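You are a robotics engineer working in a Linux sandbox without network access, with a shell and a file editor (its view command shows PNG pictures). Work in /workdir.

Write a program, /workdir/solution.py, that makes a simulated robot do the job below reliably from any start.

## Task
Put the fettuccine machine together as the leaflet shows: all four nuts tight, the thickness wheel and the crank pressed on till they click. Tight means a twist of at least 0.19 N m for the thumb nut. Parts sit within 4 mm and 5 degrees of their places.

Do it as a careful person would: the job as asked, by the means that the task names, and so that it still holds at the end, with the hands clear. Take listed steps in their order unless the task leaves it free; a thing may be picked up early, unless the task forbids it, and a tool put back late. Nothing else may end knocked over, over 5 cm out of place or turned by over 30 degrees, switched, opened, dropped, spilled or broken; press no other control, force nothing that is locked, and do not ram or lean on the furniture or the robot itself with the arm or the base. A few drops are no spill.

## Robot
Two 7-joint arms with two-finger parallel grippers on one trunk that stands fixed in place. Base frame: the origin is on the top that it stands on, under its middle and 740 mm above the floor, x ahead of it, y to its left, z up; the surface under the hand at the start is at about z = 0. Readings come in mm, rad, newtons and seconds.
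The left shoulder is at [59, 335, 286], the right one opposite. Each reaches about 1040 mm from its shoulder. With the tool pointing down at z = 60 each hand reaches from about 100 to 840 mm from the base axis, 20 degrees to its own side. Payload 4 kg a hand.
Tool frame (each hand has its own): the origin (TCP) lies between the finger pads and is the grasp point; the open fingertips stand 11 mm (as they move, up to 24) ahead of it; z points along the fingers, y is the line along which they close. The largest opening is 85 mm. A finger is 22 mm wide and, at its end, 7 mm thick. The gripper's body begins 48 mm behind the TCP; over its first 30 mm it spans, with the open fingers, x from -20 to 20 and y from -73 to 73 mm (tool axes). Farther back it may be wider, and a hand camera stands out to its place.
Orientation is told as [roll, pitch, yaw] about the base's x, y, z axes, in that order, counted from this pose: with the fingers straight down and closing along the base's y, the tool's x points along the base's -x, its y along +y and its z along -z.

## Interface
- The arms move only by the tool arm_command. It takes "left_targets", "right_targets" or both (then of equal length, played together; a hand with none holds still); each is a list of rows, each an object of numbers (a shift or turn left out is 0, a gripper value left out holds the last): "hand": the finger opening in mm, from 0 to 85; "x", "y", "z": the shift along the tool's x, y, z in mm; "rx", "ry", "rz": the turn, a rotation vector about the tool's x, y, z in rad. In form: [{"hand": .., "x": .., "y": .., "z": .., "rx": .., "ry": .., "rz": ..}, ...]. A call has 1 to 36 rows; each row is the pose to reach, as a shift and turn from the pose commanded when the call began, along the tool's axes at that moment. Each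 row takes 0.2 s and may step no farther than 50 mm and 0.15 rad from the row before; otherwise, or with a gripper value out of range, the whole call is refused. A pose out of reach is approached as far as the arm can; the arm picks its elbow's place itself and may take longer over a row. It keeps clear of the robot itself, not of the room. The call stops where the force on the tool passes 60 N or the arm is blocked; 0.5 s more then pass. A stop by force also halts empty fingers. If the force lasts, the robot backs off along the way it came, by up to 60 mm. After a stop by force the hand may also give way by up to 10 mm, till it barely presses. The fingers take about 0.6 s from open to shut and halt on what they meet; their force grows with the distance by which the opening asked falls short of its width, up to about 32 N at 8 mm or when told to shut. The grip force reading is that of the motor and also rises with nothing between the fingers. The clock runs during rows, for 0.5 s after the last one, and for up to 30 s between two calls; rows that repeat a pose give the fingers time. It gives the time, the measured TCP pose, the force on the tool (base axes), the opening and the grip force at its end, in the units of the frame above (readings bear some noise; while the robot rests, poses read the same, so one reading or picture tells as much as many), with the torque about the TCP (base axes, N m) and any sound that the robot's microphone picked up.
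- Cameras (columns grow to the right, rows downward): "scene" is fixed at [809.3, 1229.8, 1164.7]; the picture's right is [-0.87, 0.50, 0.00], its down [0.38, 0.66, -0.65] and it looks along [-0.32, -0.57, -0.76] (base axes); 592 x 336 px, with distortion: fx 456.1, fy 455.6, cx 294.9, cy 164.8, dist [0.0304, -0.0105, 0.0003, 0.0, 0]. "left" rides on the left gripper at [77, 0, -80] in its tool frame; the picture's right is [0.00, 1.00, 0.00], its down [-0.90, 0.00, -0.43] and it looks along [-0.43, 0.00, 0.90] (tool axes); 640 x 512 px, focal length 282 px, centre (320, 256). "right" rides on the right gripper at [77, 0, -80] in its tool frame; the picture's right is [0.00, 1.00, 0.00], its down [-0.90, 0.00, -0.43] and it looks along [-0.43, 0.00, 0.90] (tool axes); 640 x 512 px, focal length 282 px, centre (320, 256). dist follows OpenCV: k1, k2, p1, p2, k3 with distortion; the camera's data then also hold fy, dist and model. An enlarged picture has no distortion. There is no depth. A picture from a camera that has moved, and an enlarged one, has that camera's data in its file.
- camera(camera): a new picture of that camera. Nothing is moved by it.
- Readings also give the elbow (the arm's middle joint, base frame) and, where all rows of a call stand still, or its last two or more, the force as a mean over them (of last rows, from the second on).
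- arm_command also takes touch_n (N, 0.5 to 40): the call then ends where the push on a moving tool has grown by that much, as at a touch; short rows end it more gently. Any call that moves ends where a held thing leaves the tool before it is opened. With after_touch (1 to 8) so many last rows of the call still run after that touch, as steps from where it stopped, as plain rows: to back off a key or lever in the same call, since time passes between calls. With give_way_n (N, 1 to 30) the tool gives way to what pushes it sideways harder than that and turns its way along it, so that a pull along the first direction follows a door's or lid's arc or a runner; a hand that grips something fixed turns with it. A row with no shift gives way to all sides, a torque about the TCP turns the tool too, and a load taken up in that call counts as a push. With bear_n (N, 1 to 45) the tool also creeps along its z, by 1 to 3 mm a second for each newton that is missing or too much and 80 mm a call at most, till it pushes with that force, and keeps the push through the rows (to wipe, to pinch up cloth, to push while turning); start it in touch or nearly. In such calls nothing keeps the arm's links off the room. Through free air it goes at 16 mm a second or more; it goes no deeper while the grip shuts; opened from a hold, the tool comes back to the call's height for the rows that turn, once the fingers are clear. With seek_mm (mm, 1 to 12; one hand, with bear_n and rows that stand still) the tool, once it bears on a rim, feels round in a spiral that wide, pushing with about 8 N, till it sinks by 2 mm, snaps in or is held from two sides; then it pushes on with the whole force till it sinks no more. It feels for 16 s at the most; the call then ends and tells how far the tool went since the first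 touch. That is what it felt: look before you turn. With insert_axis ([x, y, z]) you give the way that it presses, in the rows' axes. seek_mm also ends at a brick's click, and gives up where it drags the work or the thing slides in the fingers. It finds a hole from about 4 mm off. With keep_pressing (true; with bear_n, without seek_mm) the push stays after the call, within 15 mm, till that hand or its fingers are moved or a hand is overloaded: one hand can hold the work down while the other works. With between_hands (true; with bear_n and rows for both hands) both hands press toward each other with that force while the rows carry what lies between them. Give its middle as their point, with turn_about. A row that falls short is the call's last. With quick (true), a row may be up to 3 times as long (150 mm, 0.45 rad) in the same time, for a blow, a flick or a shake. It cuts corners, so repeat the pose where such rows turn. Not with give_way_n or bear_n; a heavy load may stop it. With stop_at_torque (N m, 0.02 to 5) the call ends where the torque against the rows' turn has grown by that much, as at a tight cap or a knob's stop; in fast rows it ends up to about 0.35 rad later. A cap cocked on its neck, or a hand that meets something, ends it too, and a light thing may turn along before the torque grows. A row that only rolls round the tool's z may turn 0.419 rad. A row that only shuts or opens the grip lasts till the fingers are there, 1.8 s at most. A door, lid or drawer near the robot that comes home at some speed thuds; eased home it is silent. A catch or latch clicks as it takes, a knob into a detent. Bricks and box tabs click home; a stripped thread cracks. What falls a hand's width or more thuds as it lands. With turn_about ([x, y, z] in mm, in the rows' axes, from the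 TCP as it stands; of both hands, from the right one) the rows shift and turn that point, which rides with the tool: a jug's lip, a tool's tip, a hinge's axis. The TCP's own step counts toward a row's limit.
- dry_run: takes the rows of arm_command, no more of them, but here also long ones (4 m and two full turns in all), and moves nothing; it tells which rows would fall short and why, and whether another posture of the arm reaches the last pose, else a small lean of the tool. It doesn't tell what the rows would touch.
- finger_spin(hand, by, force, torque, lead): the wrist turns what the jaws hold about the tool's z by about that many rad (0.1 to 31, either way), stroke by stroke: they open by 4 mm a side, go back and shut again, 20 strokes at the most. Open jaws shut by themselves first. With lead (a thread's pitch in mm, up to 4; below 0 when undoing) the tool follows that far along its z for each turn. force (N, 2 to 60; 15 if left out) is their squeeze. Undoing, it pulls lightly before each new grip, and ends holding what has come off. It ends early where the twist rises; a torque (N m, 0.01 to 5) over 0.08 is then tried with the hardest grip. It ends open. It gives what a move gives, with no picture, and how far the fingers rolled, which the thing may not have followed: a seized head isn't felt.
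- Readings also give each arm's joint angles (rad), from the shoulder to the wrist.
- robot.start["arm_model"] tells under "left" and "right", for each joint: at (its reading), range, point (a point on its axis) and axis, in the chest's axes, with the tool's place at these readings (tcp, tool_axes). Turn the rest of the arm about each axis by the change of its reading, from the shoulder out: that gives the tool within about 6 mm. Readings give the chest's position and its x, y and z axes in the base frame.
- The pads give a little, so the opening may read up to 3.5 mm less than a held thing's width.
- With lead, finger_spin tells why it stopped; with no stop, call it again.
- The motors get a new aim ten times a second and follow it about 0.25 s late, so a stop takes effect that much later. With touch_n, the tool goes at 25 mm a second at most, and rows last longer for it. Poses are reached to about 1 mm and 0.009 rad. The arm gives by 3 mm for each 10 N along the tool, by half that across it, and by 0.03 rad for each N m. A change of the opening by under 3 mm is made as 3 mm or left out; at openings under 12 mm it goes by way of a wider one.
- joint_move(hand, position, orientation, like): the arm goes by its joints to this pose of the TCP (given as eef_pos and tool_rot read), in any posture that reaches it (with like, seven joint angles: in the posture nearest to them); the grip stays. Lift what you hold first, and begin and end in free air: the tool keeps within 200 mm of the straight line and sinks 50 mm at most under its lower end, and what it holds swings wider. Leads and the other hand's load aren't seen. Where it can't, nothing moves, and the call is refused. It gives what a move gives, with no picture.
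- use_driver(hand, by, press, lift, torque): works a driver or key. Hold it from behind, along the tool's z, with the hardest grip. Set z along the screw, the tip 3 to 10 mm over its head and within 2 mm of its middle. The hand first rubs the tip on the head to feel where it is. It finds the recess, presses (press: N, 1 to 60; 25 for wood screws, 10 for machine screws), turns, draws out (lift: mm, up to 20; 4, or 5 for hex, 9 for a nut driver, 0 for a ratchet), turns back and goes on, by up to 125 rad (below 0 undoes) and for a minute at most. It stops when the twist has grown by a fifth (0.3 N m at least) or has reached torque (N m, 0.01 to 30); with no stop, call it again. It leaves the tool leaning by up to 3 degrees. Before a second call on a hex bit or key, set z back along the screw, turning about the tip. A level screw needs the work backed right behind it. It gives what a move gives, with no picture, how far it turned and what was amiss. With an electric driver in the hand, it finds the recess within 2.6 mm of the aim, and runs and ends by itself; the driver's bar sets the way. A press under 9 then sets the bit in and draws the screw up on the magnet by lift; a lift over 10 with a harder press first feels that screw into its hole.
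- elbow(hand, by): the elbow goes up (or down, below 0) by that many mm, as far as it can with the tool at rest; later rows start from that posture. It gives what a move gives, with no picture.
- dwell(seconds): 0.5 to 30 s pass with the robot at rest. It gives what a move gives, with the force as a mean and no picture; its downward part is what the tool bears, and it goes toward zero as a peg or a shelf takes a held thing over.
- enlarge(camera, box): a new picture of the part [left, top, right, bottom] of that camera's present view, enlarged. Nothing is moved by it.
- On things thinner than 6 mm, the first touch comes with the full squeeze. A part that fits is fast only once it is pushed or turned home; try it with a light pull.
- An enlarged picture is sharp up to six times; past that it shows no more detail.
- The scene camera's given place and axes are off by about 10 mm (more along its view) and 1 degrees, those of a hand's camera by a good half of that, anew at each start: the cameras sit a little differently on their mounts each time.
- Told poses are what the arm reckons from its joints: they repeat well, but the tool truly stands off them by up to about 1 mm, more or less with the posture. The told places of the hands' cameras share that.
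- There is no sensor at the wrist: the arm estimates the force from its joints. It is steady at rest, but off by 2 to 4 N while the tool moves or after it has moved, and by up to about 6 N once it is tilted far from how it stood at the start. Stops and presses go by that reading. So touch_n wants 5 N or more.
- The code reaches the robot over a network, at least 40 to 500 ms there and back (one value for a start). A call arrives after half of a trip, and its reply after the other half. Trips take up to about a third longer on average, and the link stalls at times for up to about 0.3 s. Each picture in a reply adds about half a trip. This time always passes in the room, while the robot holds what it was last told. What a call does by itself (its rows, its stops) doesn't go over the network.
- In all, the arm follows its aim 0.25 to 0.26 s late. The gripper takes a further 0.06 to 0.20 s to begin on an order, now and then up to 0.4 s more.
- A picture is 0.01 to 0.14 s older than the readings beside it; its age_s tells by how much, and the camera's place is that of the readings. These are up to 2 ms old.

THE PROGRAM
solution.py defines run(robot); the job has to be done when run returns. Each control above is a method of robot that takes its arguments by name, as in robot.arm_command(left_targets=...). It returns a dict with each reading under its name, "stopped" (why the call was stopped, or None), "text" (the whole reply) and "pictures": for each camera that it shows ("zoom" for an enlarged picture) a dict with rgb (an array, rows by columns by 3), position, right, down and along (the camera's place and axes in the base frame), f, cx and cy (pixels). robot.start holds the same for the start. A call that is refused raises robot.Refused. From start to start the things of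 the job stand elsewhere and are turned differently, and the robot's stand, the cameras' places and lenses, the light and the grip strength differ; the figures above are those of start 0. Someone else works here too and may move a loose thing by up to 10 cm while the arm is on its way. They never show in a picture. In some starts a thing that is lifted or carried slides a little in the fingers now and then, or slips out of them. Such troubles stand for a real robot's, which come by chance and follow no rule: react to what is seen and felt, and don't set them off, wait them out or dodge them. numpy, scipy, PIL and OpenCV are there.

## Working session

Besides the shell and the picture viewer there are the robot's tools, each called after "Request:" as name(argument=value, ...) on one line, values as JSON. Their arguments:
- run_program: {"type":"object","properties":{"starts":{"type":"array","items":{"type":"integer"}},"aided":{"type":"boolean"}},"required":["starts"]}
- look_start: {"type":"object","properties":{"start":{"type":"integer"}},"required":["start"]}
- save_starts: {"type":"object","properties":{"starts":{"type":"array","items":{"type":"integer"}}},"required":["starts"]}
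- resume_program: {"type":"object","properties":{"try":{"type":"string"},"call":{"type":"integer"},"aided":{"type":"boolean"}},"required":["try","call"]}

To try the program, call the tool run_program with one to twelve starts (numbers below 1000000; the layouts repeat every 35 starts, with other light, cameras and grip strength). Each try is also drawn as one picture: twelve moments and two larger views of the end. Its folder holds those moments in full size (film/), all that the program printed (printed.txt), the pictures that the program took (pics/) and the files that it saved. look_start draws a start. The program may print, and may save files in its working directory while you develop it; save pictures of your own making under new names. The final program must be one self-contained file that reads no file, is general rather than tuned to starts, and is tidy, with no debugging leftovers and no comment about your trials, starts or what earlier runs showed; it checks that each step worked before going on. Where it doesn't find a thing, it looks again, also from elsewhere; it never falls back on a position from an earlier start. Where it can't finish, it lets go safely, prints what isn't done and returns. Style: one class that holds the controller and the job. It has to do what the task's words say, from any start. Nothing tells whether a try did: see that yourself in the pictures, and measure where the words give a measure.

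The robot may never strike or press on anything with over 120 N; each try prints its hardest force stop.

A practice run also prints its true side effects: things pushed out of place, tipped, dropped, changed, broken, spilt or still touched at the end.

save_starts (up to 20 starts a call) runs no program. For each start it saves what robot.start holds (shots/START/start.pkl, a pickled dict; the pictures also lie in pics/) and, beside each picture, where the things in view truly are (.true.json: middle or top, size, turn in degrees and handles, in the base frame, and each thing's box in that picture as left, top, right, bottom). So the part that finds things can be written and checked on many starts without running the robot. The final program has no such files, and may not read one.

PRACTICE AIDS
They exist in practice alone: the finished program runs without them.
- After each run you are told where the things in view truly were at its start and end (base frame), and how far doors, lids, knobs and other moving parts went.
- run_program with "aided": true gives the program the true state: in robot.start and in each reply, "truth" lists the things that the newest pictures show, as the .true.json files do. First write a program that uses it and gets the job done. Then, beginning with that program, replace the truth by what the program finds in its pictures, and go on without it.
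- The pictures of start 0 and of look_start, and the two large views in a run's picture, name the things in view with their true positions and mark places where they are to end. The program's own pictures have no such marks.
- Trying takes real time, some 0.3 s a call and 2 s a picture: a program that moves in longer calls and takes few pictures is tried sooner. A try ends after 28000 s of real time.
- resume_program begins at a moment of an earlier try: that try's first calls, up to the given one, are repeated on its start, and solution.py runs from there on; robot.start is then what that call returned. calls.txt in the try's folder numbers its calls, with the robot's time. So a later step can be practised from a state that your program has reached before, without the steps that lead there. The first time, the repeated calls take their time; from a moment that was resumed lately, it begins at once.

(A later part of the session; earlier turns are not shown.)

```bash
cd /workdir; cat src/h_job.py
```

```text
    def machine(self, but=None):
        """The shape of the frame with the parts in it."""
        return join(NOTHING, *(moved(part.shape, self.frame @ pose) for part, pose in [(FRAME, np.eye(4))] + self.built
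                               if part is not but))

    def near_machine(self, point):
        return np.linalg.norm((point - self.frame[:3, 3])[:2]) < 190

    def spot(self, view, part, middle):
        """The likeliest pose of a loose part near a point on the table or on the machine, after its likeness."""
        machine, found = self.machine(), [(0, shift(*middle))]
        decoys = join(self.crank, moved(box((-138, 96), (-92, 92), (0, 60)), self.frame)).solids
        heights = (90, 115, 135) if middle[2] > 60 else (0, 11) if self.near_machine(middle) else (0,)

        def possible(pose):
            body = moved(part.shape, pose)
            borne = body.points[:, 2].min() < 30 or clash(moved(body, shift(z=-9)), machine, 0)
            doubted = sum(np.linalg.norm(pose[:3, 3] - place) < 15 for place in self.doubts) > 1
            mistaken = part in (NUT, WHEEL) and pose[2, 2] < 0.6 and inside(decoys, body.points.mean(0)[None], 8)[0]
            return borne and in_field(pose[:3, 3]) and not (doubted or mistaken or clash(body, machine, 3))

        rests = part.rests + part.falls * (part in self.fallen)
        for rest in (shift(z=height) @ rest for height in heights for rest in rests):
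            for _, pose in search(view, part, rest, middle, 130, 4):
                pose = align([view], part, settle(view, part, pose, 3, others=machine.solids), machine.solids)
                score, pose = recognition(view, part, pose, machine.solids)
                found.append((score * possible(pose), pose))
            if max(found, key=first)[0] > 1.4 * part.sure:
                break
        return max(found, key=first)

    def survey(self):
        """Note about where the parts lie, to either side of the frame."""
        for middle, parts in (((310, 0, 20), (SMOOTH, CHUTE)), ((330, 670, 20), (DISH, BAR, NUT, WHEEL, CRANK))):
            view = self.look(middle, 420, 1.3)
            for part in parts:
                self.places[part.name] = search(view, part, part.rests[0], middle, 230, 1)[0][1][:3, 3]
        self.crank = moved(CRANK.shape, self.spot(view, CRANK, self.places[CRANK.name])[1])
        self.places[SHORT.name] = self.places[LONG.name] = self.places[SMOOTH.name]
        self.places[COMB.name] = self.places[CHUTE.name] + [30, 0, 0]

    def find(self, part):
        """A picture that shows the part, and its pose. The search begins where it was lost or last seen."""
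        spots = [self.places[part.name]]
        on_machine = carry(self.frame, (-10, 0, 120))
        if self.lost is not None:
            spots = [on_machine] * int(self.near_machine(self.lost)) + [self.lost * [1, 1, 0]] + spots
        table = [np.array([x, y, 0]) for x in (220, 420) for y in range(-100, 901, 200)]
        spots += sorted(table + [on_machine], key=lambda spot: np.linalg.norm(spot - spots[0]))
        self.grip(max(self.opening(), 60))
        for heading, enough in ((180, part.sure), (250, 0.85 * part.sure)):
            for middle in filter(in_field, spots):
                for _ in range(3):
                    self.looks += 1
                    if self.looks > 50:
                        raise LookupError(f"the {part.name} is not to be seen where it can be taken")
                    view = self.look(middle + [0, 0, 15], 300, 1.5, heading * DEG, (25 if part is COMB else 10) * DEG)
                    score, pose = self.spot(view, part, middle)
                    distance = np.linalg.norm((pose[:3, 3] - middle)[:2])
                    if score > enough and distance < 100:
                        return view, pose
                    if score < 0.8 * enough or distance < 40:
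                        break
                    middle = np.r_[pose[:2, 3], middle[2]]
            self.fallen.append(part)
        raise LookupError(f"the {part.name} is not to be seen")

    # ------------------------------------------------------------ the frame

    def find_frame(self):
        middle = (330, 310, 100) if self.frame is None else carry(self.frame, (-20, 0, 100))
        whole = FRAME._replace(shape=join(FRAME.shape, *(moved(part.shape, pose) for part, pose in self.built)))
        for heading, distance in ((180, 380), (240, 400), (120, 440)):
            view = self.look(middle, distance, 1.3, heading * DEG)
            fits = [settle(view, whole, pose, 5, 14) for _, pose in search(view, whole, np.eye(4), middle, 170, 3)]
            score, pose = max(((edge_score(view, whole.shape, pose)[0], pose) for pose in fits), key=first)
            if score > 0.4:
                self.frame = flat(*pose[:2, 3], 0, yaw_of(pose))
                return view
        raise RuntimeError("the frame is not to be seen")

    def calibrate(self):
        """Learn from several views of the frame how the camera sits on the hand."""
        def place(p, k):
            return views[k].camera @ nudge(p[4:]), shift(*p[:3]) @ self.frame @ turn(Z, p[3])

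        def tried(offset):
            start = np.r_[offset, 0, views[0].camera[:3, :3].T @ offset, 0, 0, 0]
            p = start + fit(views, FRAME.shape, lambda p, k: place(start + p, k),
                            [8, 8, 0.3, 0.05, 6, 6, 8, 0.012, 0.012, 0.012], (14, 10, 7, 5, 3, 2, 1.5, 1.2))
            return min(edge_score(view._replace(camera=place(p, k)[0]), FRAME.shape, place(p, k)[1])[0]
                       for k, view in enumerate(views)), p

        for _ in range(3):
            views = [self.find_frame()]
            for distance, zoom, heading, slant in ((300, 1.4, 80, 12), (230, 1.1, 180, -8), (300, 1.4, 280, 12)):
                views.append(self.look(carry(self.frame, (-20, 0, 100)), distance, zoom, heading * DEG, slant * DEG))
            score, p = max(map(tried, product((0, -7, 7), (0, -7, 7), (0,))), key=first)
            if score > 0.4:
                self.frame, self.mount = place(p * [1, 1, 0, 1, 1, 1, 1, 1, 1, 1], 0)[1], nudge(p[4:])
                return
        raise RuntimeError("the views of the frame do not agree")

    def face_frame(self):
        """Slide the frame to the middle between the trays and turn its crank side to the left, a little at a time."""
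        goal = np.array([340, (self.places[BAR.name][1] + self.places[CHUTE.name][1]) / 2 + 35, 0])
        for _ in range(16):
            middle = carry(self.frame, (-20, 0, 0))
            slide, spin = goal - middle, wrap(90 * DEG - yaw_of(self.frame))
            if np.linalg.norm(slide) < 20 and abs(spin) < 8 * DEG:
                return
            try:
                self.drag_frame(middle, slide, np.clip(spin, -0.9, 0.9) if np.linalg.norm(slide) < 45 else 0.0)
            except self.mishaps as mishap:
                print(f"frame: {mishap}")
            self.grip(85)
            self.rise()
            self.find_frame()
        raise RuntimeError("the frame does not follow the hand")

    def drag_frame(self, middle, slide, spin):
        """Hold the frame by its gearbox, slide it, then turn it about its middle."""
        lag = np.sign(spin) * min(6 * DEG, abs(spin))       # the fingers give by so much before the frame turns
        slides = [shift(*slide * t) for t in np.linspace(0, 1, int(np.linalg.norm(slide) / 6) + 2)]
        turns = [shift(*middle + slide) @ turn(Z, spin * t) @ shift(*-middle)
                 for t in np.linspace(0, 1, int(abs(spin) / 0.06) + 2)]
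        gearbox, plans = self.frame @ shift(-121, 0, CHEEK_TOP - 12), []
        for lean in (0, 12, 24, 34):
            for flip in (0, np.pi):
                grasp = turn(Y, lean * DEG) @ turn(Z, flip) @ DOWN @ shift(z=-5)
                path = [m @ gearbox @ grasp for m in slides]
                path += [m @ gearbox @ turn(Z, lag * min(k / 3, 1)) @ grasp for k, m in enumerate(turns)]
                plans.append((min(self.ease(*path[::6], path[-1]), 0.2) - lean / 1000, path))
        path = max(plans, key=first)[1]
        self.grip(82)
        self.travel(shift(z=60) @ path[0])
        if self.feel(path[0], touch=8) > 4 or abs(self.grip(0) - 59) > 5:
            raise RuntimeError("the fingers do not get at the gearbox")
        self.play(path)

    def follow_frame(self, view):
        """Refresh the frame's pose from a close picture; gives whether it is still about where it was."""
        others = self.machine(but=FRAME).solids
        if self.part:
            others = np.concatenate([others, moved(self.part.shape, view.tool @ self.held).solids])
        fits = [settle(view, FRAME, self.frame, 0.7, reach, others, reach / 4) for reach in (6, 20)]
        (score, count), pose = max(((edge_score(view, FRAME.shape, pose, others), pose) for pose in fits), key=first)
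        if score > 0.35 and count > 150:
            self.frame = settle(view, FRAME_TOP, pose, 0.7, 4, others, 1.5)
        return score > 0.3 or count <= 150

    # ------------------------------------------------------------ handling a part

    def fits(self, tool, opening):
        """Whether the hand gets to this pose from above without meeting the table or the machine."""
        hand, machine = join(finger_shape(opening), WRIST), self.machine()
        return (tool[2, 2] < -0.5 and carry(tool, hand.points)[:, 2].min() > 0
                and not any(clash(moved(hand, tool @ shift(z=-z)), machine) for z in (0, 20, 40, 60)))

    def holds(self, part, pose, seat):
        """The ways to take the part, as (turn that leaves it looking the same, grasp), best first."""
        twins = [turn(Z, a) for a in np.linspace(0, 2 * np.pi, min(part.symmetry[1], 8), endpoint=False)]
        ways = []
        for leans in ((0,), (-12, 12), (-24, 24)):
            for (k, upright), lean in product(enumerate(part.grasps), leans):
                grasp = leaning(upright, lean * DEG, part.width)
                goal = self.frame @ self.entry(part, seat, grasp) @ grasp
                if lean and not self.fits(shift(z=20) @ goal, part.width):
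                    continue
                there = min(self.ease(goal), 0.3)
                for twin in twins:
                    ease = min(self.ease(pose @ twin @ grasp), there)
                    if ease > 0.02 and self.fits(pose @ twin @ grasp, max(part.width + 8, 14)):
                        ways.append((ease - 0.03 * (k // 2) - abs(lean) / 400, twin, grasp))
            if any(way[0] > 0.08 for way in ways):
                break
        return [way[1:] for way in sorted(ways, key=first, reverse=True)]

    def entry(self, part, seat, grasp):
        """The pose in which a part goes into its seat: the crank's arm stands so that the hand has room."""
        turns = [seat @ turn(X, a * DEG) for a in (90, -90, 120, -120) if part is CRANK]
        return next((pose for pose in turns if self.fits(self.frame @ pose @ grasp, 4)), seat)

    def overturn(self, part, pose):
        """Give a part that lies on its side or its head a quarter turn toward standing; a bar topples the last of it."""
        middle = carry(pose, (part.shape.points.min(0) + part.shape.points.max(0)) / 2)
        width, tip, headings = part.width, (-3.5, 0, 0.5), range(0, 360, 45) if pose[2, 2] < -0.6 else (0,)
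        grips = [(turn(Z, 0), 55, -35), (turn(Z, np.pi), 35, -55)]
        if part is BAR:
            width, tip, headings = 13.8, (0, 0, 3.5), (0, 180)
            grips = [(ACROSS, 0, -52), (inverse(ACROSS), 0, -52)]
        ways = []
        for heading, (roll, before, after) in product(headings, grips):
            base = flat(*middle, np.arctan2(pose[1, 2], pose[0, 2]) + heading * DEG)
            grasp = shift(*tip) @ turn(Y, before * DEG) @ roll @ DOWN @ shift(z=-tip_depth(width))
            way = base @ grasp, base @ turn(Y, (after - before) * DEG) @ grasp
            ways.append((self.ease(shift(z=200) @ way[0], *way) * all(self.fits(shift(z=8) @ tool, width + 8) for tool in way), *way))
        ease, take, leave = max(ways, key=first)
        self.grip(width + 10)
        if ease > 0:
            self.travel(take @ shift(z=-50))
        if ease <= 0 or self.feel(take) > 5:
            self.doubts.append(pose[:3, 3])
            raise RuntimeError("the fingers do not get at it")
        self.grip(0)
        self.lift(30)
        self.move(shift(z=30) @ leave)
        self.feel(shift(z=-5) @ leave)
        self.grip(width + 10)
        self.move(self.tool() @ shift(z=-50))

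    def pick(self, part, seat):
        view, pose = self.find(part)
        if part in (BAR, NUT, WHEEL) and pose[2, 2] < 0.6:
            self.overturn(part, pose)
            raise RuntimeError("it did not lie the right way up")
        others = self.machine().solids
        for twin, grasp in self.holds(part, pose, seat)[:4]:
            self.grip(max(part.width + 8, 14))
            try:
                self.travel(pose @ twin @ grasp @ shift(z=-60))
            except self.mishaps:
                continue
            close = self.snap(pose[:3, 3], 1.25)
            pose = align([view, close], part, pose, others, 7)
            if likeness(close, part, pose, others) < LIKELY:
                self.doubts.append(pose[:3, 3])
                raise RuntimeError("it is no longer where it was")
            self.move(pose @ twin @ grasp @ shift(z=-50))
            if self.feel(pose @ twin @ grasp) < 3:
                break
            self.move(self.tool() @ shift(z=-40))
        else:
            self.doubts.append(pose[:3, 3])
            raise RuntimeError("the fingers do not get at it")
        if abs(self.grip(0) - part.width) > min(2.0, 0.4 * part.width) or not self.grips_true(part, inverse(grasp)):
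            self.grip(max(part.width, self.opening()) + 10)
            raise RuntimeError("the fingers did not close on it as meant")
        self.part, self.taken, self.held, self.origin = part, inverse(grasp), inverse(grasp), pose @ twin
        if not self.near_machine(pose[:3, 3]):
            self.places[part.name] = pose[:3, 3] * [1, 1, 0]
        self.lift(40, stride=12)

    def grips_true(self, part, taken):
        """Whether a long part lies in the shut fingers as planned: it may have been moved along them meanwhile."""
        if part.symmetry[1] == ROUND:
            return True
        view = self.snap((self.tool() @ taken)[:3, 3], 1.1)
        count = edge_score(view, part.shape, view.tool @ taken)[1]

        def tried(x):
            def place(p, _=0):
                return view.camera, view.tool @ shift(x) @ nudge(p) @ taken
            p = fit([view], part.shape, place, [2.5, 0.5, 1, 0.01, 0.015, 0.01], (4, 2.5, 1.5))
            return likeness(view, part, place(p)[1], expected=count) - 0.06 * (abs(x + p[0]) > 6), x + p[0]

        return abs(max(map(tried, range(-66, 67, 6)), key=first)[1]) <= 6

    def put_down(self):
        """Set the part in hand back where it lay. The chute would not stand there, so it is laid where the dish was."""
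        poses = [self.origin]
        if self.part is CHUTE:
            poses = [flat(*self.places[DISH.name], k * 90 * DEG) @ shift(y=-50) @ CHUTE.rests[1] for k in range(4)]
        pose = max(poses, key=lambda pose: self.ease(pose @ inverse(self.held)))
        self.travel(shift(z=90) @ pose @ inverse(self.held))
        self.feel(pose @ inverse(self.held))
        self.places[self.part.name], self.lost = pose[:3, 3] * [1, 1, 0], None
        self.let_go()
        self.move(self.tool() @ shift(z=-50))

    def follow_part(self, view):
        """Refresh the pose of the part in the fingers: it may have slid along the pads, swung about them, or sagged."""
        part, down, drops = self.part, -view.tool[2, :3], (0, 3, 6, 9, 12)
        swings, sags, slack = np.arange(-3, 4) * 0.08, (0,), [0.5, 0.5, 1.5, 0.02, 0.025, 0.01]
        if part is DISH or part.symmetry[1] == ROUND:
            swings, slack[4] = (0,), 1e-4
        if part is CHUTE:
            swings, sags, slack[0] = (-0.06, -0.03, 0, 0.03, 0.06), np.sign(self.taken[1, 3]) * np.arange(5) * 0.03, 2.0
        count = edge_score(view, part.shape, view.tool @ self.taken)[1]

        def slid(p):
            return shift(*p[2] * down + [p[0], p[1], 18]) @ turn(p[3:]) @ shift(z=-18) @ self.taken

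        def tried(drop, sag, swing):
            start = np.array([0, 0, drop, sag, swing, 0])
            p = start + fit([view], part.shape, lambda p, _: (view.camera, view.tool @ slid(p + start)), slack, (4, 2.5, 1.5, 1.2))
            oddness = min(np.hypot(p[2], p[4] / DEG), 8)
            return likeness(view, part, view.tool @ slid(p), expected=count) - 0.016 * oddness, p

        score, p = max((tried(*start) for start in product(drops, sags, swings)), key=first)
        if score < 0.3 and len(swings) > 1 and part is not CHUTE:
            starts = product(drops[::2], sags, np.arange(-16, 17) * 0.05)
            score, p = max((score, p), *(tried(*start) for start in starts), key=first)
        self.held = slid(p)
        return score

    def hand_for(self, pose):
        """Where the tool is when the part in hand has this pose in the frame's axes."""
        return self.frame @ pose @ inverse(self.held)

    def aim(self, pose):
        """Bring the part in hand to a pose in the frame's axes, corrected by pictures of both."""
        self.go_above(self.hand_for(pose))
        for _ in range(2):
            view = self.snap((self.tool() @ self.held)[:3, 3], 1.1)
            askew = self.follow_part(view) < LIKELY and self.part is CHUTE
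            if askew or apart(self.taken, self.held)[1] > 18 * DEG:
                self.put_down()
                raise RuntimeError("it has turned in the fingers")
            if not self.follow_frame(view):
                raise RuntimeError("the frame has moved")
            if self.feel(self.hand_for(pose)) > 3:
                raise RuntimeError("something is in its way")

    def lower(self, seat, hover, stop=0.0, within=3.0, touch=6.0):
        """Lower the part in hand from `hover` to `stop` above its seat."""
        self.aim(shift(z=hover) @ seat)
        goal = self.hand_for(shift(z=stop) @ seat)
        left = self.feel(goal, touch=touch)
        if self.part in (NUT, WHEEL) and left > within - 1:
            self.play([self.tool()] * 3, bear_n=8, seek_mm=4)
            left = self.tool()[2, 3] - goal[2, 3]
        if left > within:
            raise RuntimeError("it does not go in")
        self.let_go()
        self.move(self.tool() @ shift(z=-65))

    def let_go(self, by=3.5):
        self.part = None
        self.grip(max(self.opening() + 2 * by, 13))

    def inspect(self, part, seat):
        """How a part sits in the machine: its likeness and its step from the seat."""
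        self.grip(max(self.opening(), 60))
        middle = carry(self.frame @ seat, part.shape.points.mean(0))
        heading, slant = (270, 35) if part is CRANK else (180, 22)
        view = self.look(middle, 260, 1.5, heading * DEG, slant * DEG)
        self.built.append((part, seat))
        self.follow_frame(view)
        self.built.pop()
        others = self.machine().solids

        def tried(start):
            p = fit([view], part.shape, lambda p, _: (view.camera, self.frame @ seat @ start @ nudge(p)),
                    [1.5, 1.5, 0.5 if part is DISH else 2, 0.03, 0.03, 0.02], (5, 3, 2, 1.5), others)
            return likeness(view, part, self.frame @ seat @ start @ nudge(p), others), step_of(start @ nudge(p))

        starts = [shift(z=z) for z in (0, 3, 6, 10)]
        if part is DISH:
            starts = [shift(x, y) for x in (0, -3, 3) for y in (0, -3, 3)]
        if part is CRANK:
            starts = [turn(X, a * DEG) for a in range(-124, 125, 4)]
        return max(map(tried, starts), key=lambda c: c[0] - 0.015 * np.linalg.norm(c[1][:3]))

    def press(self, direction):
        """Push on in small steps till the part clicks, then ease off."""
        for _ in range(24):
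            if self.clicked or -direction @ self.now["left_ft_force"] > 42:
                break
            self.move(shift(*1.5 * direction) @ self.tool())
        for _ in range(12):
            if -direction @ self.now["left_ft_force"] < 5:
                break
            self.move(shift(*-3 * direction) @ self.tool())

    # ------------------------------------------------------------ setting the parts in

    def set_dish(self, seat):
        """Down in front of the chute's guides, then back over the rim."""
        self.aim(shift(0, -25, 150) @ seat)
        for pose in (shift(0, -25, 30), shift(0, 0, 22)):
            if self.feel(self.hand_for(pose @ seat)) > 3:
                raise RuntimeError("something is in its way")
        if self.feel(self.hand_for(shift(z=-1) @ seat)) > 14:
            raise RuntimeError("it does not go in")
        self.let_go()
        self.lift(140)

    def set_roller(self, seat):
        """The fingers do not fit beside a neighbour, so such a roller is let go in the mouth of its slots."""
        self.lower(seat, 42, 19 if seat[1, 3] < max(ROLLER_Y) else 2)

    def set_comb(self, seat):
        self.lower(seat, 37, 4)

    def set_bar(self, seat):
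        self.lower(seat, 33)

    def set_nut(self, seat):
        self.lower(seat, 18, 5.5, 2.5)

    def set_wheel(self, seat):
        self.lower(seat, 17, 1, 4, 11)

    def set_chute(self, seat):
        self.lower(seat, 52, 1, 4)

    def set_crank(self, seat):
        """Push the socket home over the axle, while the right hand stands against the gearbox."""
        entry, out = self.entry(CRANK, seat, inverse(self.taken)), self.frame[:3, 0]
        self.aim(shift(x=24) @ entry)
        if self.feel(self.hand_for(shift(x=4) @ entry), touch=8) < 6:
            backing = self.frame @ shift(-138, -15, 100) @ turn(Y, -20 * DEG) @ turn(Z, np.pi) @ DOWN @ shift(-11, 0, -24)
            self.grip(0, "right")
            self.travel(shift(*-12 * out) @ backing, "right")
            self.feel(shift(*3 * out) @ backing, "right")
            self.press(-out)
            if self.clicked:
                self.let_go()
                self.move(self.hand_for(shift(x=1) @ entry))
            else:
                self.move(shift(*10 * out) @ self.tool())
            self.move(shift(*-20 * out) @ self.tool("right"), "right")
            self.park_right()
        if not self.clicked:
            self.move(shift(*25 * out) @ self.tool())
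            raise RuntimeError("it does not go on")
        self.move(self.tool() @ shift(z=-60))

    # ------------------------------------------------------------ making them fast

    def tighten_nut(self, seat, step):
        """Run the nut down its stud. Once it is felt and seen to be down, turn it as hard as the fingers can."""
        down = self.snug and step[2] < 1
        grasp = max((self.frame @ shift(z=0 if self.snug else 5) @ seat @ grasp for grasp in NUT.grasps), key=self.ease)
        self.grip(NUT.width + 10)
        self.travel(shift(z=20) @ grasp)
        if self.feel(grasp) > 3:
            raise RuntimeError("the fingers do not get at it")
        if down:
            self.call("finger_spin", hand="left", by=6.3, force=60, torque=0.8)
        else:
            self.snug = any(self.call("finger_spin", hand="left", by=15, force=15, torque=0.3, lead=1.0) for _ in range(4))
        self.lift(60)
        return down

    def press_wheel(self, seat, step):
        top = self.frame @ seat @ shift(z=20 + step[2])
        top = max((top @ turn(Z, a) @ DOWN @ shift(z=-tip_depth(0)) for a in (0, np.pi)), key=self.ease)
        self.grip(0)
        self.travel(shift(z=10) @ top)
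        self.feel(top)
        self.press(-Z)
        self.lift(60)
        return self.clicked

    def hang_crank(self, seat, step):
        """Lead the handle round till the arm hangs straight down."""
        if abs(step[3]) < 2.5 * DEG:
            return True
        grasp = turn(Y, 20 * DEG) @ turn(Z, np.pi) @ DOWN @ shift(z=-16)
        path = [self.frame @ shift(*carry(seat @ turn(X, angle), (58, 0, -70))) @ grasp
                for angle in np.linspace(step[3], 0, int(abs(step[3]) / 0.08) + 2)]
        self.grip(45)
        self.travel(shift(z=40) @ path[0])
        if self.feel(path[0]) < 3:
            self.grip(18)
            self.play(path)
        self.grip(45)
        self.rise()
        return False

    # ------------------------------------------------------------ the job

    def recover(self, part, mishap):
        """Get the hands clear after a mishap; a part that met the machine may have pushed it."""
        print(f"{part.name}: {mishap}")
        self.lost = self.tool()[:3, 3]
        with suppress(*self.mishaps):
            self.rise()
            self.park_right()
            if self.near_machine(self.lost):
                self.find_frame()

    def install(self, part, seat, set_in, fasten=None):
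        """Fetch a part, set it in and make it fast, going back as far as needed after a mishap."""
        placed, failures, self.clicked, self.snug = False, 0, False, False
        self.lost, self.doubts, self.looks = None, [], 0
        for _ in range(12):
            try:
                if self.part and failures >= 3:
                    self.put_down()
                if not placed:
                    if not self.part:
                        failures = 0
                        self.pick(part, seat)
                    set_in(seat)
                score, step = self.inspect(part, seat)
                placed = self.clicked or score > LIKELY and abs(step[2]) < (8 if part is NUT else 3)
                if not placed:
                    self.lost = carry(self.frame, seat[:3, 3])
                    self.fallen.append(part)
                    print(f"{part.name}: it does not sit in its place")
                elif not fasten or fasten(seat, step):
                    self.built.append((part, seat @ nudge(step * [1, 1, 0, 0, 0, 1])))
                    return
            except self.mishaps as mishap:
                failures += 1
                self.recover(part, mishap)
        raise RuntimeError(f"the {part.name} could not be fitted")

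    def clear_rack(self):
        """A chute that neither stands nor lies flat leans over the comb and is laid aside first."""
        self.lost, self.doubts, self.looks = None, [], 0
        for _ in range(5):
            try:
                if not self.part:
                    if not 10 * DEG < np.arccos(self.find(CHUTE)[1][2, 2]) < 48 * DEG:
                        return
                    self.pick(CHUTE, CHUTE_SEAT)
                return self.put_down()
            except self.mishaps as mishap:
                self.recover(CHUTE, mishap)
        raise RuntimeError("the feed chute could not be taken off the comb")

    def steps(self):
        """The leaflet: each part, its seat in the frame's axes, and how it is set in and made fast."""
        yield DISH, shift(z=PLATE_TOP), self.set_dish
        for part, y in zip((SMOOTH, SMOOTH, SHORT, LONG), ROLLER_Y):
            yield part, shift(0, y, AXLE_Z), self.set_roller
        yield COMB, shift(0, COMB_Y, SLOT_FLOOR), self.set_comb
        for x in (-CHEEK_X, CHEEK_X):
            yield BAR, shift(x, 0, CHEEK_TOP), self.set_bar
        for x, y in ((-1, -1), (1, 1), (-1, 1), (1, -1)):
            yield NUT, shift(x * CHEEK_X, y * STUD_Y, BAR_TOP), self.set_nut, self.tighten_nut
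        yield WHEEL, shift(PIN_X, 0, CHEEK_TOP + 1), self.set_wheel, self.press_wheel
        yield CHUTE, CHUTE_SEAT, self.set_chute
        yield CRANK, shift(AXLE_END - 16, ROLLER_Y[-1], AXLE_Z), self.set_crank, self.hang_crank

    def assemble(self):
        self.park_right()
        self.calibrate()
        self.survey()
        self.face_frame()
        for step in self.steps():
            self.install(*step)
            if step[0] is DISH:
                self.clear_rack()

    def work(self):
        """Do the job and get the hands clear. Where it cannot be finished, let go safely and tell what is missing."""
        try:
            self.assemble()
        except (LookupError, *self.mishaps) as mishap:
            print(f"Stopped: {mishap}.")
            with suppress(*self.mishaps):
                if self.part:
                    self.put_down()
            with suppress(*self.mishaps):
                self.let_go()
        for hand in ("left", "right"):
            with suppress(*self.mishaps):
                self.rise(hand)
        missing = [step[0].name for step in self.steps()][len(self.built):]
        print("Not fitted: " + ", ".join(missing) if missing else "The machine is put together.")


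def run(robot):
    Assembler(robot).work()
```

```bash
cd /workdir; cat src/a_head.py src/c_models.py src/g_control.py
```

```text
"""Puts the fettuccine machine together in the order of its leaflet.

Every part is known as a solid model. The hand camera finds a part by fitting the model's edges to a
picture: on the table before it is gripped, in the fingers before it is set in, and in the machine
afterwards. Lengths are in mm, angles in rad, and a pose is a 4 x 4 matrix.
"""
from collections import namedtuple
from contextlib import suppress
from functools import cache
from itertools import product

import cv2
import numpy as np
from scipy.optimize import least_squares
from scipy.spatial.transform import Rotation

DEG = np.pi / 180
X, Y, Z = np.eye(3)


# ---------------------------------------------------------------- poses

def shift(x=0.0, y=0.0, z=0.0):
    pose = np.eye(4)
    pose[:3, 3] = x, y, z
    return pose


def turn(axis, angle=1.0):
    pose = np.eye(4)
    pose[:3, :3] = cv2.Rodrigues(np.asarray(axis, float) * angle)[0]
    return pose


def nudge(step):
    """The pose of a shift (first three numbers) and a rotation vector (last three)."""
    return shift(*step[:3]) @ turn(step[3:6])


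def step_of(pose):
    return np.r_[pose[:3, 3], Rotation.from_matrix(pose[:3, :3]).as_rotvec()]


def flat(x, y, z, yaw):
    return shift(x, y, z) @ turn(Z, yaw)


def inverse(pose):
    out = np.eye(4)
    out[:3, :3] = pose[:3, :3].T
    out[:3, 3] = -pose[:3, :3].T @ pose[:3, 3]
    return out


def carry(pose, points):
    return np.asarray(points, float) @ pose[:3, :3].T + pose[:3, 3]


def yaw_of(pose):
    return np.arctan2(pose[1, 0], pose[0, 0])


def wrap(angle):
    return (angle + np.pi) % (2 * np.pi) - np.pi


def first(items):
    return items[0]


def unit(vectors):
    return vectors / np.maximum(np.linalg.norm(vectors, axis=-1, keepdims=True), 1e-9)


def apart(a, b):
    """Distance and angle between two poses."""
    step = step_of(inverse(a) @ b)
    return np.linalg.norm(step[:3]), np.linalg.norm(step[3:])



# ---------------------------------------------------------------- the machine and its parts

# The frame's axes: origin on the table midway between the cheeks, x toward the crank, y toward the chute.
PLATE_TOP, CHEEK_TOP, STUD_TOP, PIN_TOP, SLOT_FLOOR, BAR_TOP = 12.0, 125.0, 150.0, 136.0, 96.7, 139.0
CHEEK_X, STUD_Y, PIN_X, COMB_Y, GUIDE_Y, AXLE_END = 87.0, 80.0, -122.0, -62.0, 63.0, 117.0
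ROLLER_Y = (41.0, 15.0, -15.0, -41.0)
AXLE_Z, PITCH = SLOT_FLOOR + 5, 13.0      # the rollers' height; the distance between their ribs
CHUTE_SEAT = shift(0, GUIDE_Y, 96)
CHUTE_PLATE = shift(0, -1.8, 33.4) @ turn(X, 41.7 * DEG)        # the chute's sloping face in the chute's axes


def frame_shape():
    parts = [prism([(-95, 0), (95, 0), (95, 10.5), (93.5, PLATE_TOP), (-93.5, PLATE_TOP), (-95, 10.5)], -139, 97.5, 0),
             box((-138, -96), (-29.5, 29.5), (PLATE_TOP, CHEEK_TOP)), rod((PIN_X, 0), 3, CHEEK_TOP, PIN_TOP)]
    slots = [(COMB_Y, 2.45)] + [(y, 5.45) for y in reversed(ROLLER_Y)]
    ends = [(-92, 0)] + [(y + side * half, 1.9) for y, half in slots for side in (-1, 1)] + [(92, 0)]
    for side in (-1, 1):
        parts += [box((side * 78, side * 96), (-92, 92), (PLATE_TOP, SLOT_FLOOR)),
                  box((side * 67, side * 78), (GUIDE_Y - 2.5, GUIDE_Y + 2.5), (91.5, 96))]
        for (a, bevel_a), (b, bevel_b) in zip(ends[::2], ends[1::2]):
            tooth = [(a, SLOT_FLOOR), (b, SLOT_FLOOR), (b, CHEEK_TOP - 2.1), (b - bevel_b, CHEEK_TOP),
                     (a + bevel_a, CHEEK_TOP), (a, CHEEK_TOP - 2.1)]
            parts.append(prism(tooth, side * 78, side * 96, 0))
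        for end in (-1, 1):
            jaw = [(GUIDE_Y + end * y, z) for y, z in ((2.5, 91.5), (7.8, 91.5), (7.8, 124), (3.8, 124), (2.5, 122.3))]
            parts += [rod((side * CHEEK_X, end * STUD_Y), 2.9, CHEEK_TOP, STUD_TOP - 1),
                      prism(jaw, side * 67, side * 78, 0)]
    return fused(*parts)


def dish_shape():
    parts = [blank(box((-65, 65), (-70, 70), (0, 3)))]
    for side in (-1, 1):
        parts += [blank(box((side * 62.3, side * 64.9), (-68, 68), (0, 17.4))),
                  blank(box((-63, 63), (side * 67.3, side * 69.9), (0, 17.4)))]
        for inset, z in ((0, 17.4), (2.7, 17.4), (0.1, 0.3)):
            parts += [line((side * (65 - inset), -63, z), (side * (65 - inset), 63, z)),
                      line((-58, side * (70 - inset), z), (58, side * (70 - inset), z))]
    return join(*parts)


def roller_shape(grooved, axle_end=94.0):
    barrel = [rod((0, 0), 12.5, -76, 76, 0)]
    if grooved:
        barrel = [rod((0, 0), 10.25, -75, 75, 0, rims=False)]
        barrel += [rod((0, 0), 12.45, x - 3.25 - 1.25 * (x < -70), x + 3.25 + 1.25 * (x > 70), 0)
                   for x in PITCH * np.arange(-5.5, 6)]
    return fused(rod((0, 0), 4.95, -93.5, axle_end - 0.5, 0), *barrel)


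def comb_shape():
    teeth = [box((x - 2.8, x + 2.8), (-1.85, 1.85), (0.3, 11.1)) for x in PITCH * np.arange(-5, 6)]
    ends = [box((side * 73, side * 93.8), (-1.85, 1.85), (0.3, 11.1)) for side in (-1, 1)]
    ribs = [box((side * 73, side * 76), (-3.75, 3.75), (0.3, 23.7)) for side in (-1, 1)]
    return fused(box((-93.8, 93.8), (-1.85, 1.85), (11.1, 25.5)), *teeth, *ends, *ribs)


def bar_shape():
    return join(box((-10.95, 10.95), (-92, 92), (0, 13.8)), *(ring((0, y, 13.8), 3.7) for y in (-STUD_Y, STUD_Y)))


def nut_shape():
    return join(fused(rod((0, 0), 12.2, 4, 17), rod((0, 0), 7.8, 0, 4)), ring((0, 0, 17.4), 5.05), ring((0, 0, 0), 3.3))


def wheel_shape():
    return join(fused(rod((0, 0), 14.8, 4.8, 19.9), rod((0, 0), 16.1, 0, 4.8)), ring((0, 0, 20.1), 8.9), ring((0, 0, 0), 3.8))


def chute_shape():
    sloping = [box((-66, 66), (0, 76.1), (-2.5, 0))]
    sloping += [box((side * 63.2, side * 66), (13.3, 76.1), (0, 7.25)) for side in (-1, 1)]
    return fused(box((-74.8, 74.8), (-1.9, 1.9), (0, 25.8)), box((-66, 66), (-1.9, 1.9), (25.8, 33.5)),
                 moved(join(*sloping), CHUTE_PLATE))


def crank_shape():
    """The origin is the mouth of the socket; the arm hangs down."""
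    return join(rod((0, 0), 9.5, 0, 24.1, 0), ring((0, 0, 0), 6.5, 0), box((19.5, 23.3), (-5.8, 5.8), (-75.8, -8)),
                rod((0, -70), 9.5, 31, 78, 0, rims=False), rod((0, -70), 6.4, 78, 84, 0))


# A colour is a list of ranges (lowest, highest) of log brightness, warmth (red over blue) and redness.
STEEL = [((4.1, -0.02, -0.12), (9, 0.78, 0.12))]
BRASS = [((0, 0.4, -1), (9, 9, -0.11)), ((5.3, -0.1, -1), (9, 9, 0.1))]
BLACK = [((0, 0.05, -0.12), (5.3, 0.65, 0.12)), ((0, -0.3, -0.2), (3.3, 0.9, 0.2))]
WHITE = [((4.6, -0.08, -0.15), (9, 0.7, 0.12))]
RED = [((0, 0, 0.13), (9, 9, 9))]
GLEAMING = [((0, 0.25, -1), (9, 9, -0.08)), ((5.1, -0.1, -1), (9, 9, 0.1))]       # the brass disc on top of a nut

# core: points well inside the body; symmetry: how many turns about its own x and z leave it looking the same;
# rests: the ways in which it lies, the usual one first; falls: further ways in which it lies after a fall;
# grasps: poses of the fingertips in its axes, best first; width: what the fingers hold of it;
# sure: the likeness from which on it counts as found.
Part = namedtuple("Part", "name shape core colour symmetry rests falls grasps width sure")
ROUND = 360


def part_of(name, shape, rests, grasps=(), width=0.0, colour=(), symmetry=(1, 1), sure=0.36, falls=()):
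    spots = np.random.default_rng(0).uniform(shape.points.min(0), shape.points.max(0), (6000, 3))
    core = spots[inside(shape.solids, spots, -0.8)][:200]
    grasps = [grasp @ turn(Z, flip) @ DOWN @ shift(z=-tip_depth(width)) for grasp in grasps for flip in (0, np.pi)]
    return Part(name, shape, core, colour, symmetry, rests, list(falls), grasps, width, sure)


def symmetry_at(part, rest):
    """How many turns about the upright leave a part at rest looking the same."""
    return part.symmetry[1] if abs(rest[2, 2]) > 0.99 else 1


def leaning(grasp, angle, width):
    """The grasp leant about the line along which the fingers close, with their lower corners no deeper than before."""
    return grasp @ shift(z=tip_depth(width) - 11 * abs(np.sin(angle))) @ turn(Y, angle) @ shift(z=-tip_depth(width))


def roller(name, shape, colour, ends):
    return part_of(name, shape, [shift(z=23.5)], [shift(x, 0, -6) for x in (0, -26, 26)], 24.7, colour, (ROUND, ends),
                   falls=[shift(z=15), shift(z=28) @ turn(Y, 11 * DEG)])


def knob(name, shape, grip_height, width, colour, sure):
    falls = [shift(z=3 + shape.points[:, 2].max()) @ turn(X, np.pi), shift(z=3 + width / 2) @ turn(X, 90 * DEG)]
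    return part_of(name, shape, [shift(z=3)], [shift(z=grip_height)], width, colour, (1, ROUND), sure, falls)


ACROSS = turn(Z, 90 * DEG)
FRAME = part_of("frame", frame_shape(), [np.eye(4)])
FRAME_TOP = FRAME._replace(shape=edges_above(FRAME.shape, 90))
DISH = part_of("flour dish", dish_shape(), [shift(z=4)], [shift(0, -68.65, 4.8)], 2.8, WHITE, (1, 2), 0.6)
# Held 9 mm off its middle and leaning a little, the hand and its camera pass between the cheeks.
DISH.grasps[:] = [leaning(grasp @ shift(-9, 0, 1.3), 7 * DEG, DISH.width) for grasp in DISH.grasps]
SMOOTH = roller("smooth roller", roller_shape(False), STEEL, 2)
SHORT = roller("short grooved roller", roller_shape(True), BRASS, 2)
LONG = roller("long grooved roller", roller_shape(True, AXLE_END), BRASS, 1)
COMB = part_of("comb", comb_shape(), [shift(z=19)], [shift(x, 0, 14) for x in (0, -26, 26)], 3.7, BLACK, (1, 2))
BAR = part_of("bearing bar", bar_shape(), [shift(z=4)], [shift(0, y, 3.5) @ ACROSS for y in (0, -25, 25)],
              22, RED, (2, 2), 0.55, [shift(z=14) @ turn(Y, 90 * DEG)])
NUT = knob("thumb nut", nut_shape(), 5, 24.3, BLACK + GLEAMING, 0.5)
WHEEL = knob("thickness wheel", wheel_shape(), 7.5, 29.6, WHITE + RED, 0.58)
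CHUTE = part_of("feed chute", chute_shape(), [shift(z=6) @ turn(X, -a * DEG) for a in (1.8, 57, 15, 29, 43, 70)],
                [CHUTE_PLATE @ shift(x, 40, -0.7) @ ACROSS for x in (-64.6, 64.6)], 2.8, RED)
CRANK = part_of("crank", crank_shape(), [shift(z=13.5) @ turn(X, side * 90 * DEG) for side in (1, -1)],
                [turn(X, -side * 90 * DEG) @ shift(21.4, side * 24, -5.5) @ ACROSS for side in (1, -1)], 6.0, sure=0.56)


# ---------------------------------------------------------------- the controller and the job

CLEAR_HEIGHT = 250.0    # with the TCP this high, whatever is carried passes over the machine
LIKELY = 0.36           # the least likeness at which a part counts as seen


def in_field(point):
    """Whether a place lies in the free part of the table, in front of the leaflet and the robot."""
    return point[0] > 135 and -260 < point[1] < 980


class Assembler:
    """The left hand does the work; the right one only backs the machine. A mishap is a RuntimeError."""

    def __init__(self, robot):
        self.robot = robot
        self.mishaps = (RuntimeError, ValueError, robot.Refused)
        self.now = dict(robot.start)
        self.arms = robot.start["arm_model"]
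        self.chest = shift(*self.now["chest position"])
        self.mount = np.eye(4)      # how the hand camera truly sits, against how it is told to sit
        self.frame = None           # the frame's pose
        self.built = []             # the parts set in so far, with their poses in the frame's axes
        self.places = {}            # for each kind of part, about where it lies
        self.crank = NOTHING        # the crank as it lies on the tray: its hub looks like a nut on its side
        self.fallen = []            # the kinds of part of which one has got away from the hand
        self.lost = None            # where the hand was at the last mishap with the part at hand
        self.doubts = []            # where that part seemed to lie but did not
        self.part = None            # the part in hand ...
        self.taken = None           # ... its pose in the tool's axes as it was taken ...
        self.held = None            # ... and as it was last seen
        self.origin = None          # where it lay
        self.clicked = False        # whether it has been heard to click
        self.snug = False           # whether it has been felt to tighten
        self.looks = 0              # how many pictures have been searched for it

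    # ------------------------------------------------------------ moving

    def call(self, control, **arguments):
        """Run one control; gives why it stopped early, if it did."""
        self.now.update(getattr(self.robot, control)(**arguments))
        self.clicked |= any(sound in self.now["text"] for sound in ("snap", "click"))
        if self.part and ("left the tool" in self.now["text"] or self.opening() < 0.35 * self.part.width):
            self.fallen.append(self.part)
            self.part = None
            raise RuntimeError("it slipped out of the fingers")
        return self.now["stopped"]

    def tool(self, hand="left"):
        pose = shift(*self.now[hand + "_eef_pos"])
        pose[:3, :3] = Rotation.from_euler("xyz", self.now[hand + "_tool_rot"]).as_matrix()
        return pose @ DOWN

    def opening(self, hand="left"):
        return self.now[hand + "_gripper_width"]

    def posture(self, pose, hand="left"):
        return arm_posture(self.arms[hand], inverse(self.chest) @ pose)

    def ease(self, *poses):
        """How far the left arm's joints stay from their limits over these poses."""
        return min(self.posture(pose)[1] for pose in poses)

    def play(self, poses, hand="left", opening=None, **options):
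        """Lead the tool through the poses, a row each. It may stop early only as the options ask."""
        for begin in range(0, len(poses), 36):
            back = inverse(self.tool(hand))
            rows = [dict(zip(("x", "y", "z", "rx", "ry", "rz"), step_of(back @ pose).tolist()))
                    for pose in poses[begin:begin + 36]]
            if opening is not None:
                rows[0]["hand"] = float(opening)
            stopped = self.call("arm_command", **{hand + "_targets": rows}, **options)
            if stopped and not options:
                raise RuntimeError(stopped)
            if stopped:
                return

    def move(self, goal, hand="left", stride=25.0, **options):
        """Go straight to the goal, starting and ending gently."""
        start = self.tool(hand)
        step = step_of(inverse(start) @ goal)
        count = int(1.3 * max(np.linalg.norm(step[:3]) / stride, np.linalg.norm(step[3:]) / 0.11)) + 1
        t = np.arange(1, count + 1) / count
        self.play([start @ shift(*k * step[:3]) @ turn(step[3:], k) for k in t - np.sin(2 * np.pi * t) / 22], hand, **options)

    def feel(self, goal, hand="left", touch=6.0):
        """Go to the goal unless something is in the way; gives the distance that is left."""
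        left = np.inf
        for harder in (0, 3, 3, 3):
            self.move(goal, hand, touch_n=touch + harder)
            before, left = left, apart(self.tool(hand), goal)[0]
            if not self.now["stopped"] or left > before - 1:
                break
        return left

    def lift(self, by, hand="left", stride=25.0):
        self.move(shift(z=by) @ self.tool(hand), hand, stride)

    def rise(self, hand="left"):
        if self.tool(hand)[2, 3] < CLEAR_HEIGHT - 5:
            self.lift(CLEAR_HEIGHT - self.tool(hand)[2, 3], hand)

    def grip(self, opening, hand="left"):
        self.play([self.tool(hand)], hand, min(opening, 85))
        return self.opening(hand)

    def swing(self, goal, hand="left"):
        """Go to the goal by the joints, into the posture with the elbow up."""
        joints, spare = self.posture(goal, hand)
        if spare < 0:
            raise RuntimeError(f"the {hand} arm cannot reach {goal[:3, 3].round()}")
        angles = Rotation.from_matrix((goal @ DOWN)[:3, :3]).as_euler("xyz")
        if self.call("joint_move", hand=hand, position=goal[:3, 3].tolist(), orientation=angles.tolist(), like=joints.tolist()):
            raise RuntimeError(self.now["stopped"])

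    def go_above(self, goal, hand="left"):
        """Rise and swing over the goal; where the robot itself is in the way, by a point farther out."""
        above = shift(z=max(CLEAR_HEIGHT - goal[2, 3], 0)) @ goal
        self.rise(hand)
        try:
            self.swing(above, hand)
        except self.robot.Refused:
            self.swing(shift(420 - above[0, 3], 0, 40) @ above, hand)
            self.swing(above, hand)

    def park_right(self):
        self.go_above(flat(330, -320, 380, -90 * DEG) @ DOWN, "right")

    def travel(self, goal, hand="left"):
        """Go to the goal by way of a height that clears everything."""
        self.go_above(goal, hand)
        if goal[2, 3] < CLEAR_HEIGHT:
            self.move(goal, hand)

    # ------------------------------------------------------------ seeing

    def snap(self, target, zoom=1.0):
        """A picture from the left hand, enlarged round the target."""
        self.call("dwell", seconds=0.5)
        tool, half = self.tool(), np.array([320, 256]) / zoom
        spot = carry(inverse(tool @ LENS @ self.mount), target)
        middle = np.clip([320, 256] + 282 * spot[:2] / spot[2], half, [640, 512] - half)
        self.call("enlarge", camera="left", box=np.r_[middle - half, middle + half].tolist())
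        picture = self.now["pictures"]["zoom"]
        camera = shift(*picture["position"])
        camera[:3, :3] = Rotation.from_matrix(np.transpose([picture[k] for k in ("right", "down", "along")])).as_matrix()
        return View(cv2.GaussianBlur(picture["rgb"].astype(np.float32), (0, 0), 0.8), picture["f"],
                    np.array([picture["cx"], picture["cy"]]) - 0.5, camera @ self.mount, tool,
                    moved(finger_shape(self.opening()), tool).solids)

    def look(self, target, distance, zoom, heading=np.pi, slant=0.0):
        """Look down at the target from that distance, the view leaning toward the heading."""
        for farther, share in ((0, 1), (40, 1), (80, 1), (0, 0), (60, 0), (120, 0)):
            eye = flat(*target, heading) @ turn(Y, -slant * share)
            goal = eye @ shift(z=distance + farther) @ turn(Y, 11 * DEG) @ DOWN @ shift(*-LENS[:3, 3])
            if self.ease(goal, shift(z=max(CLEAR_HEIGHT - goal[2, 3], 0)) @ goal) > 0.05:
                with suppress(self.robot.Refused):
                    self.travel(goal)
                    return self.snap(target, zoom)
        self.travel(shift(max(target[0], 400), target[1], 330) @ flat(0, 0, 0, heading) @ DOWN)
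        return self.snap(target, zoom)
```

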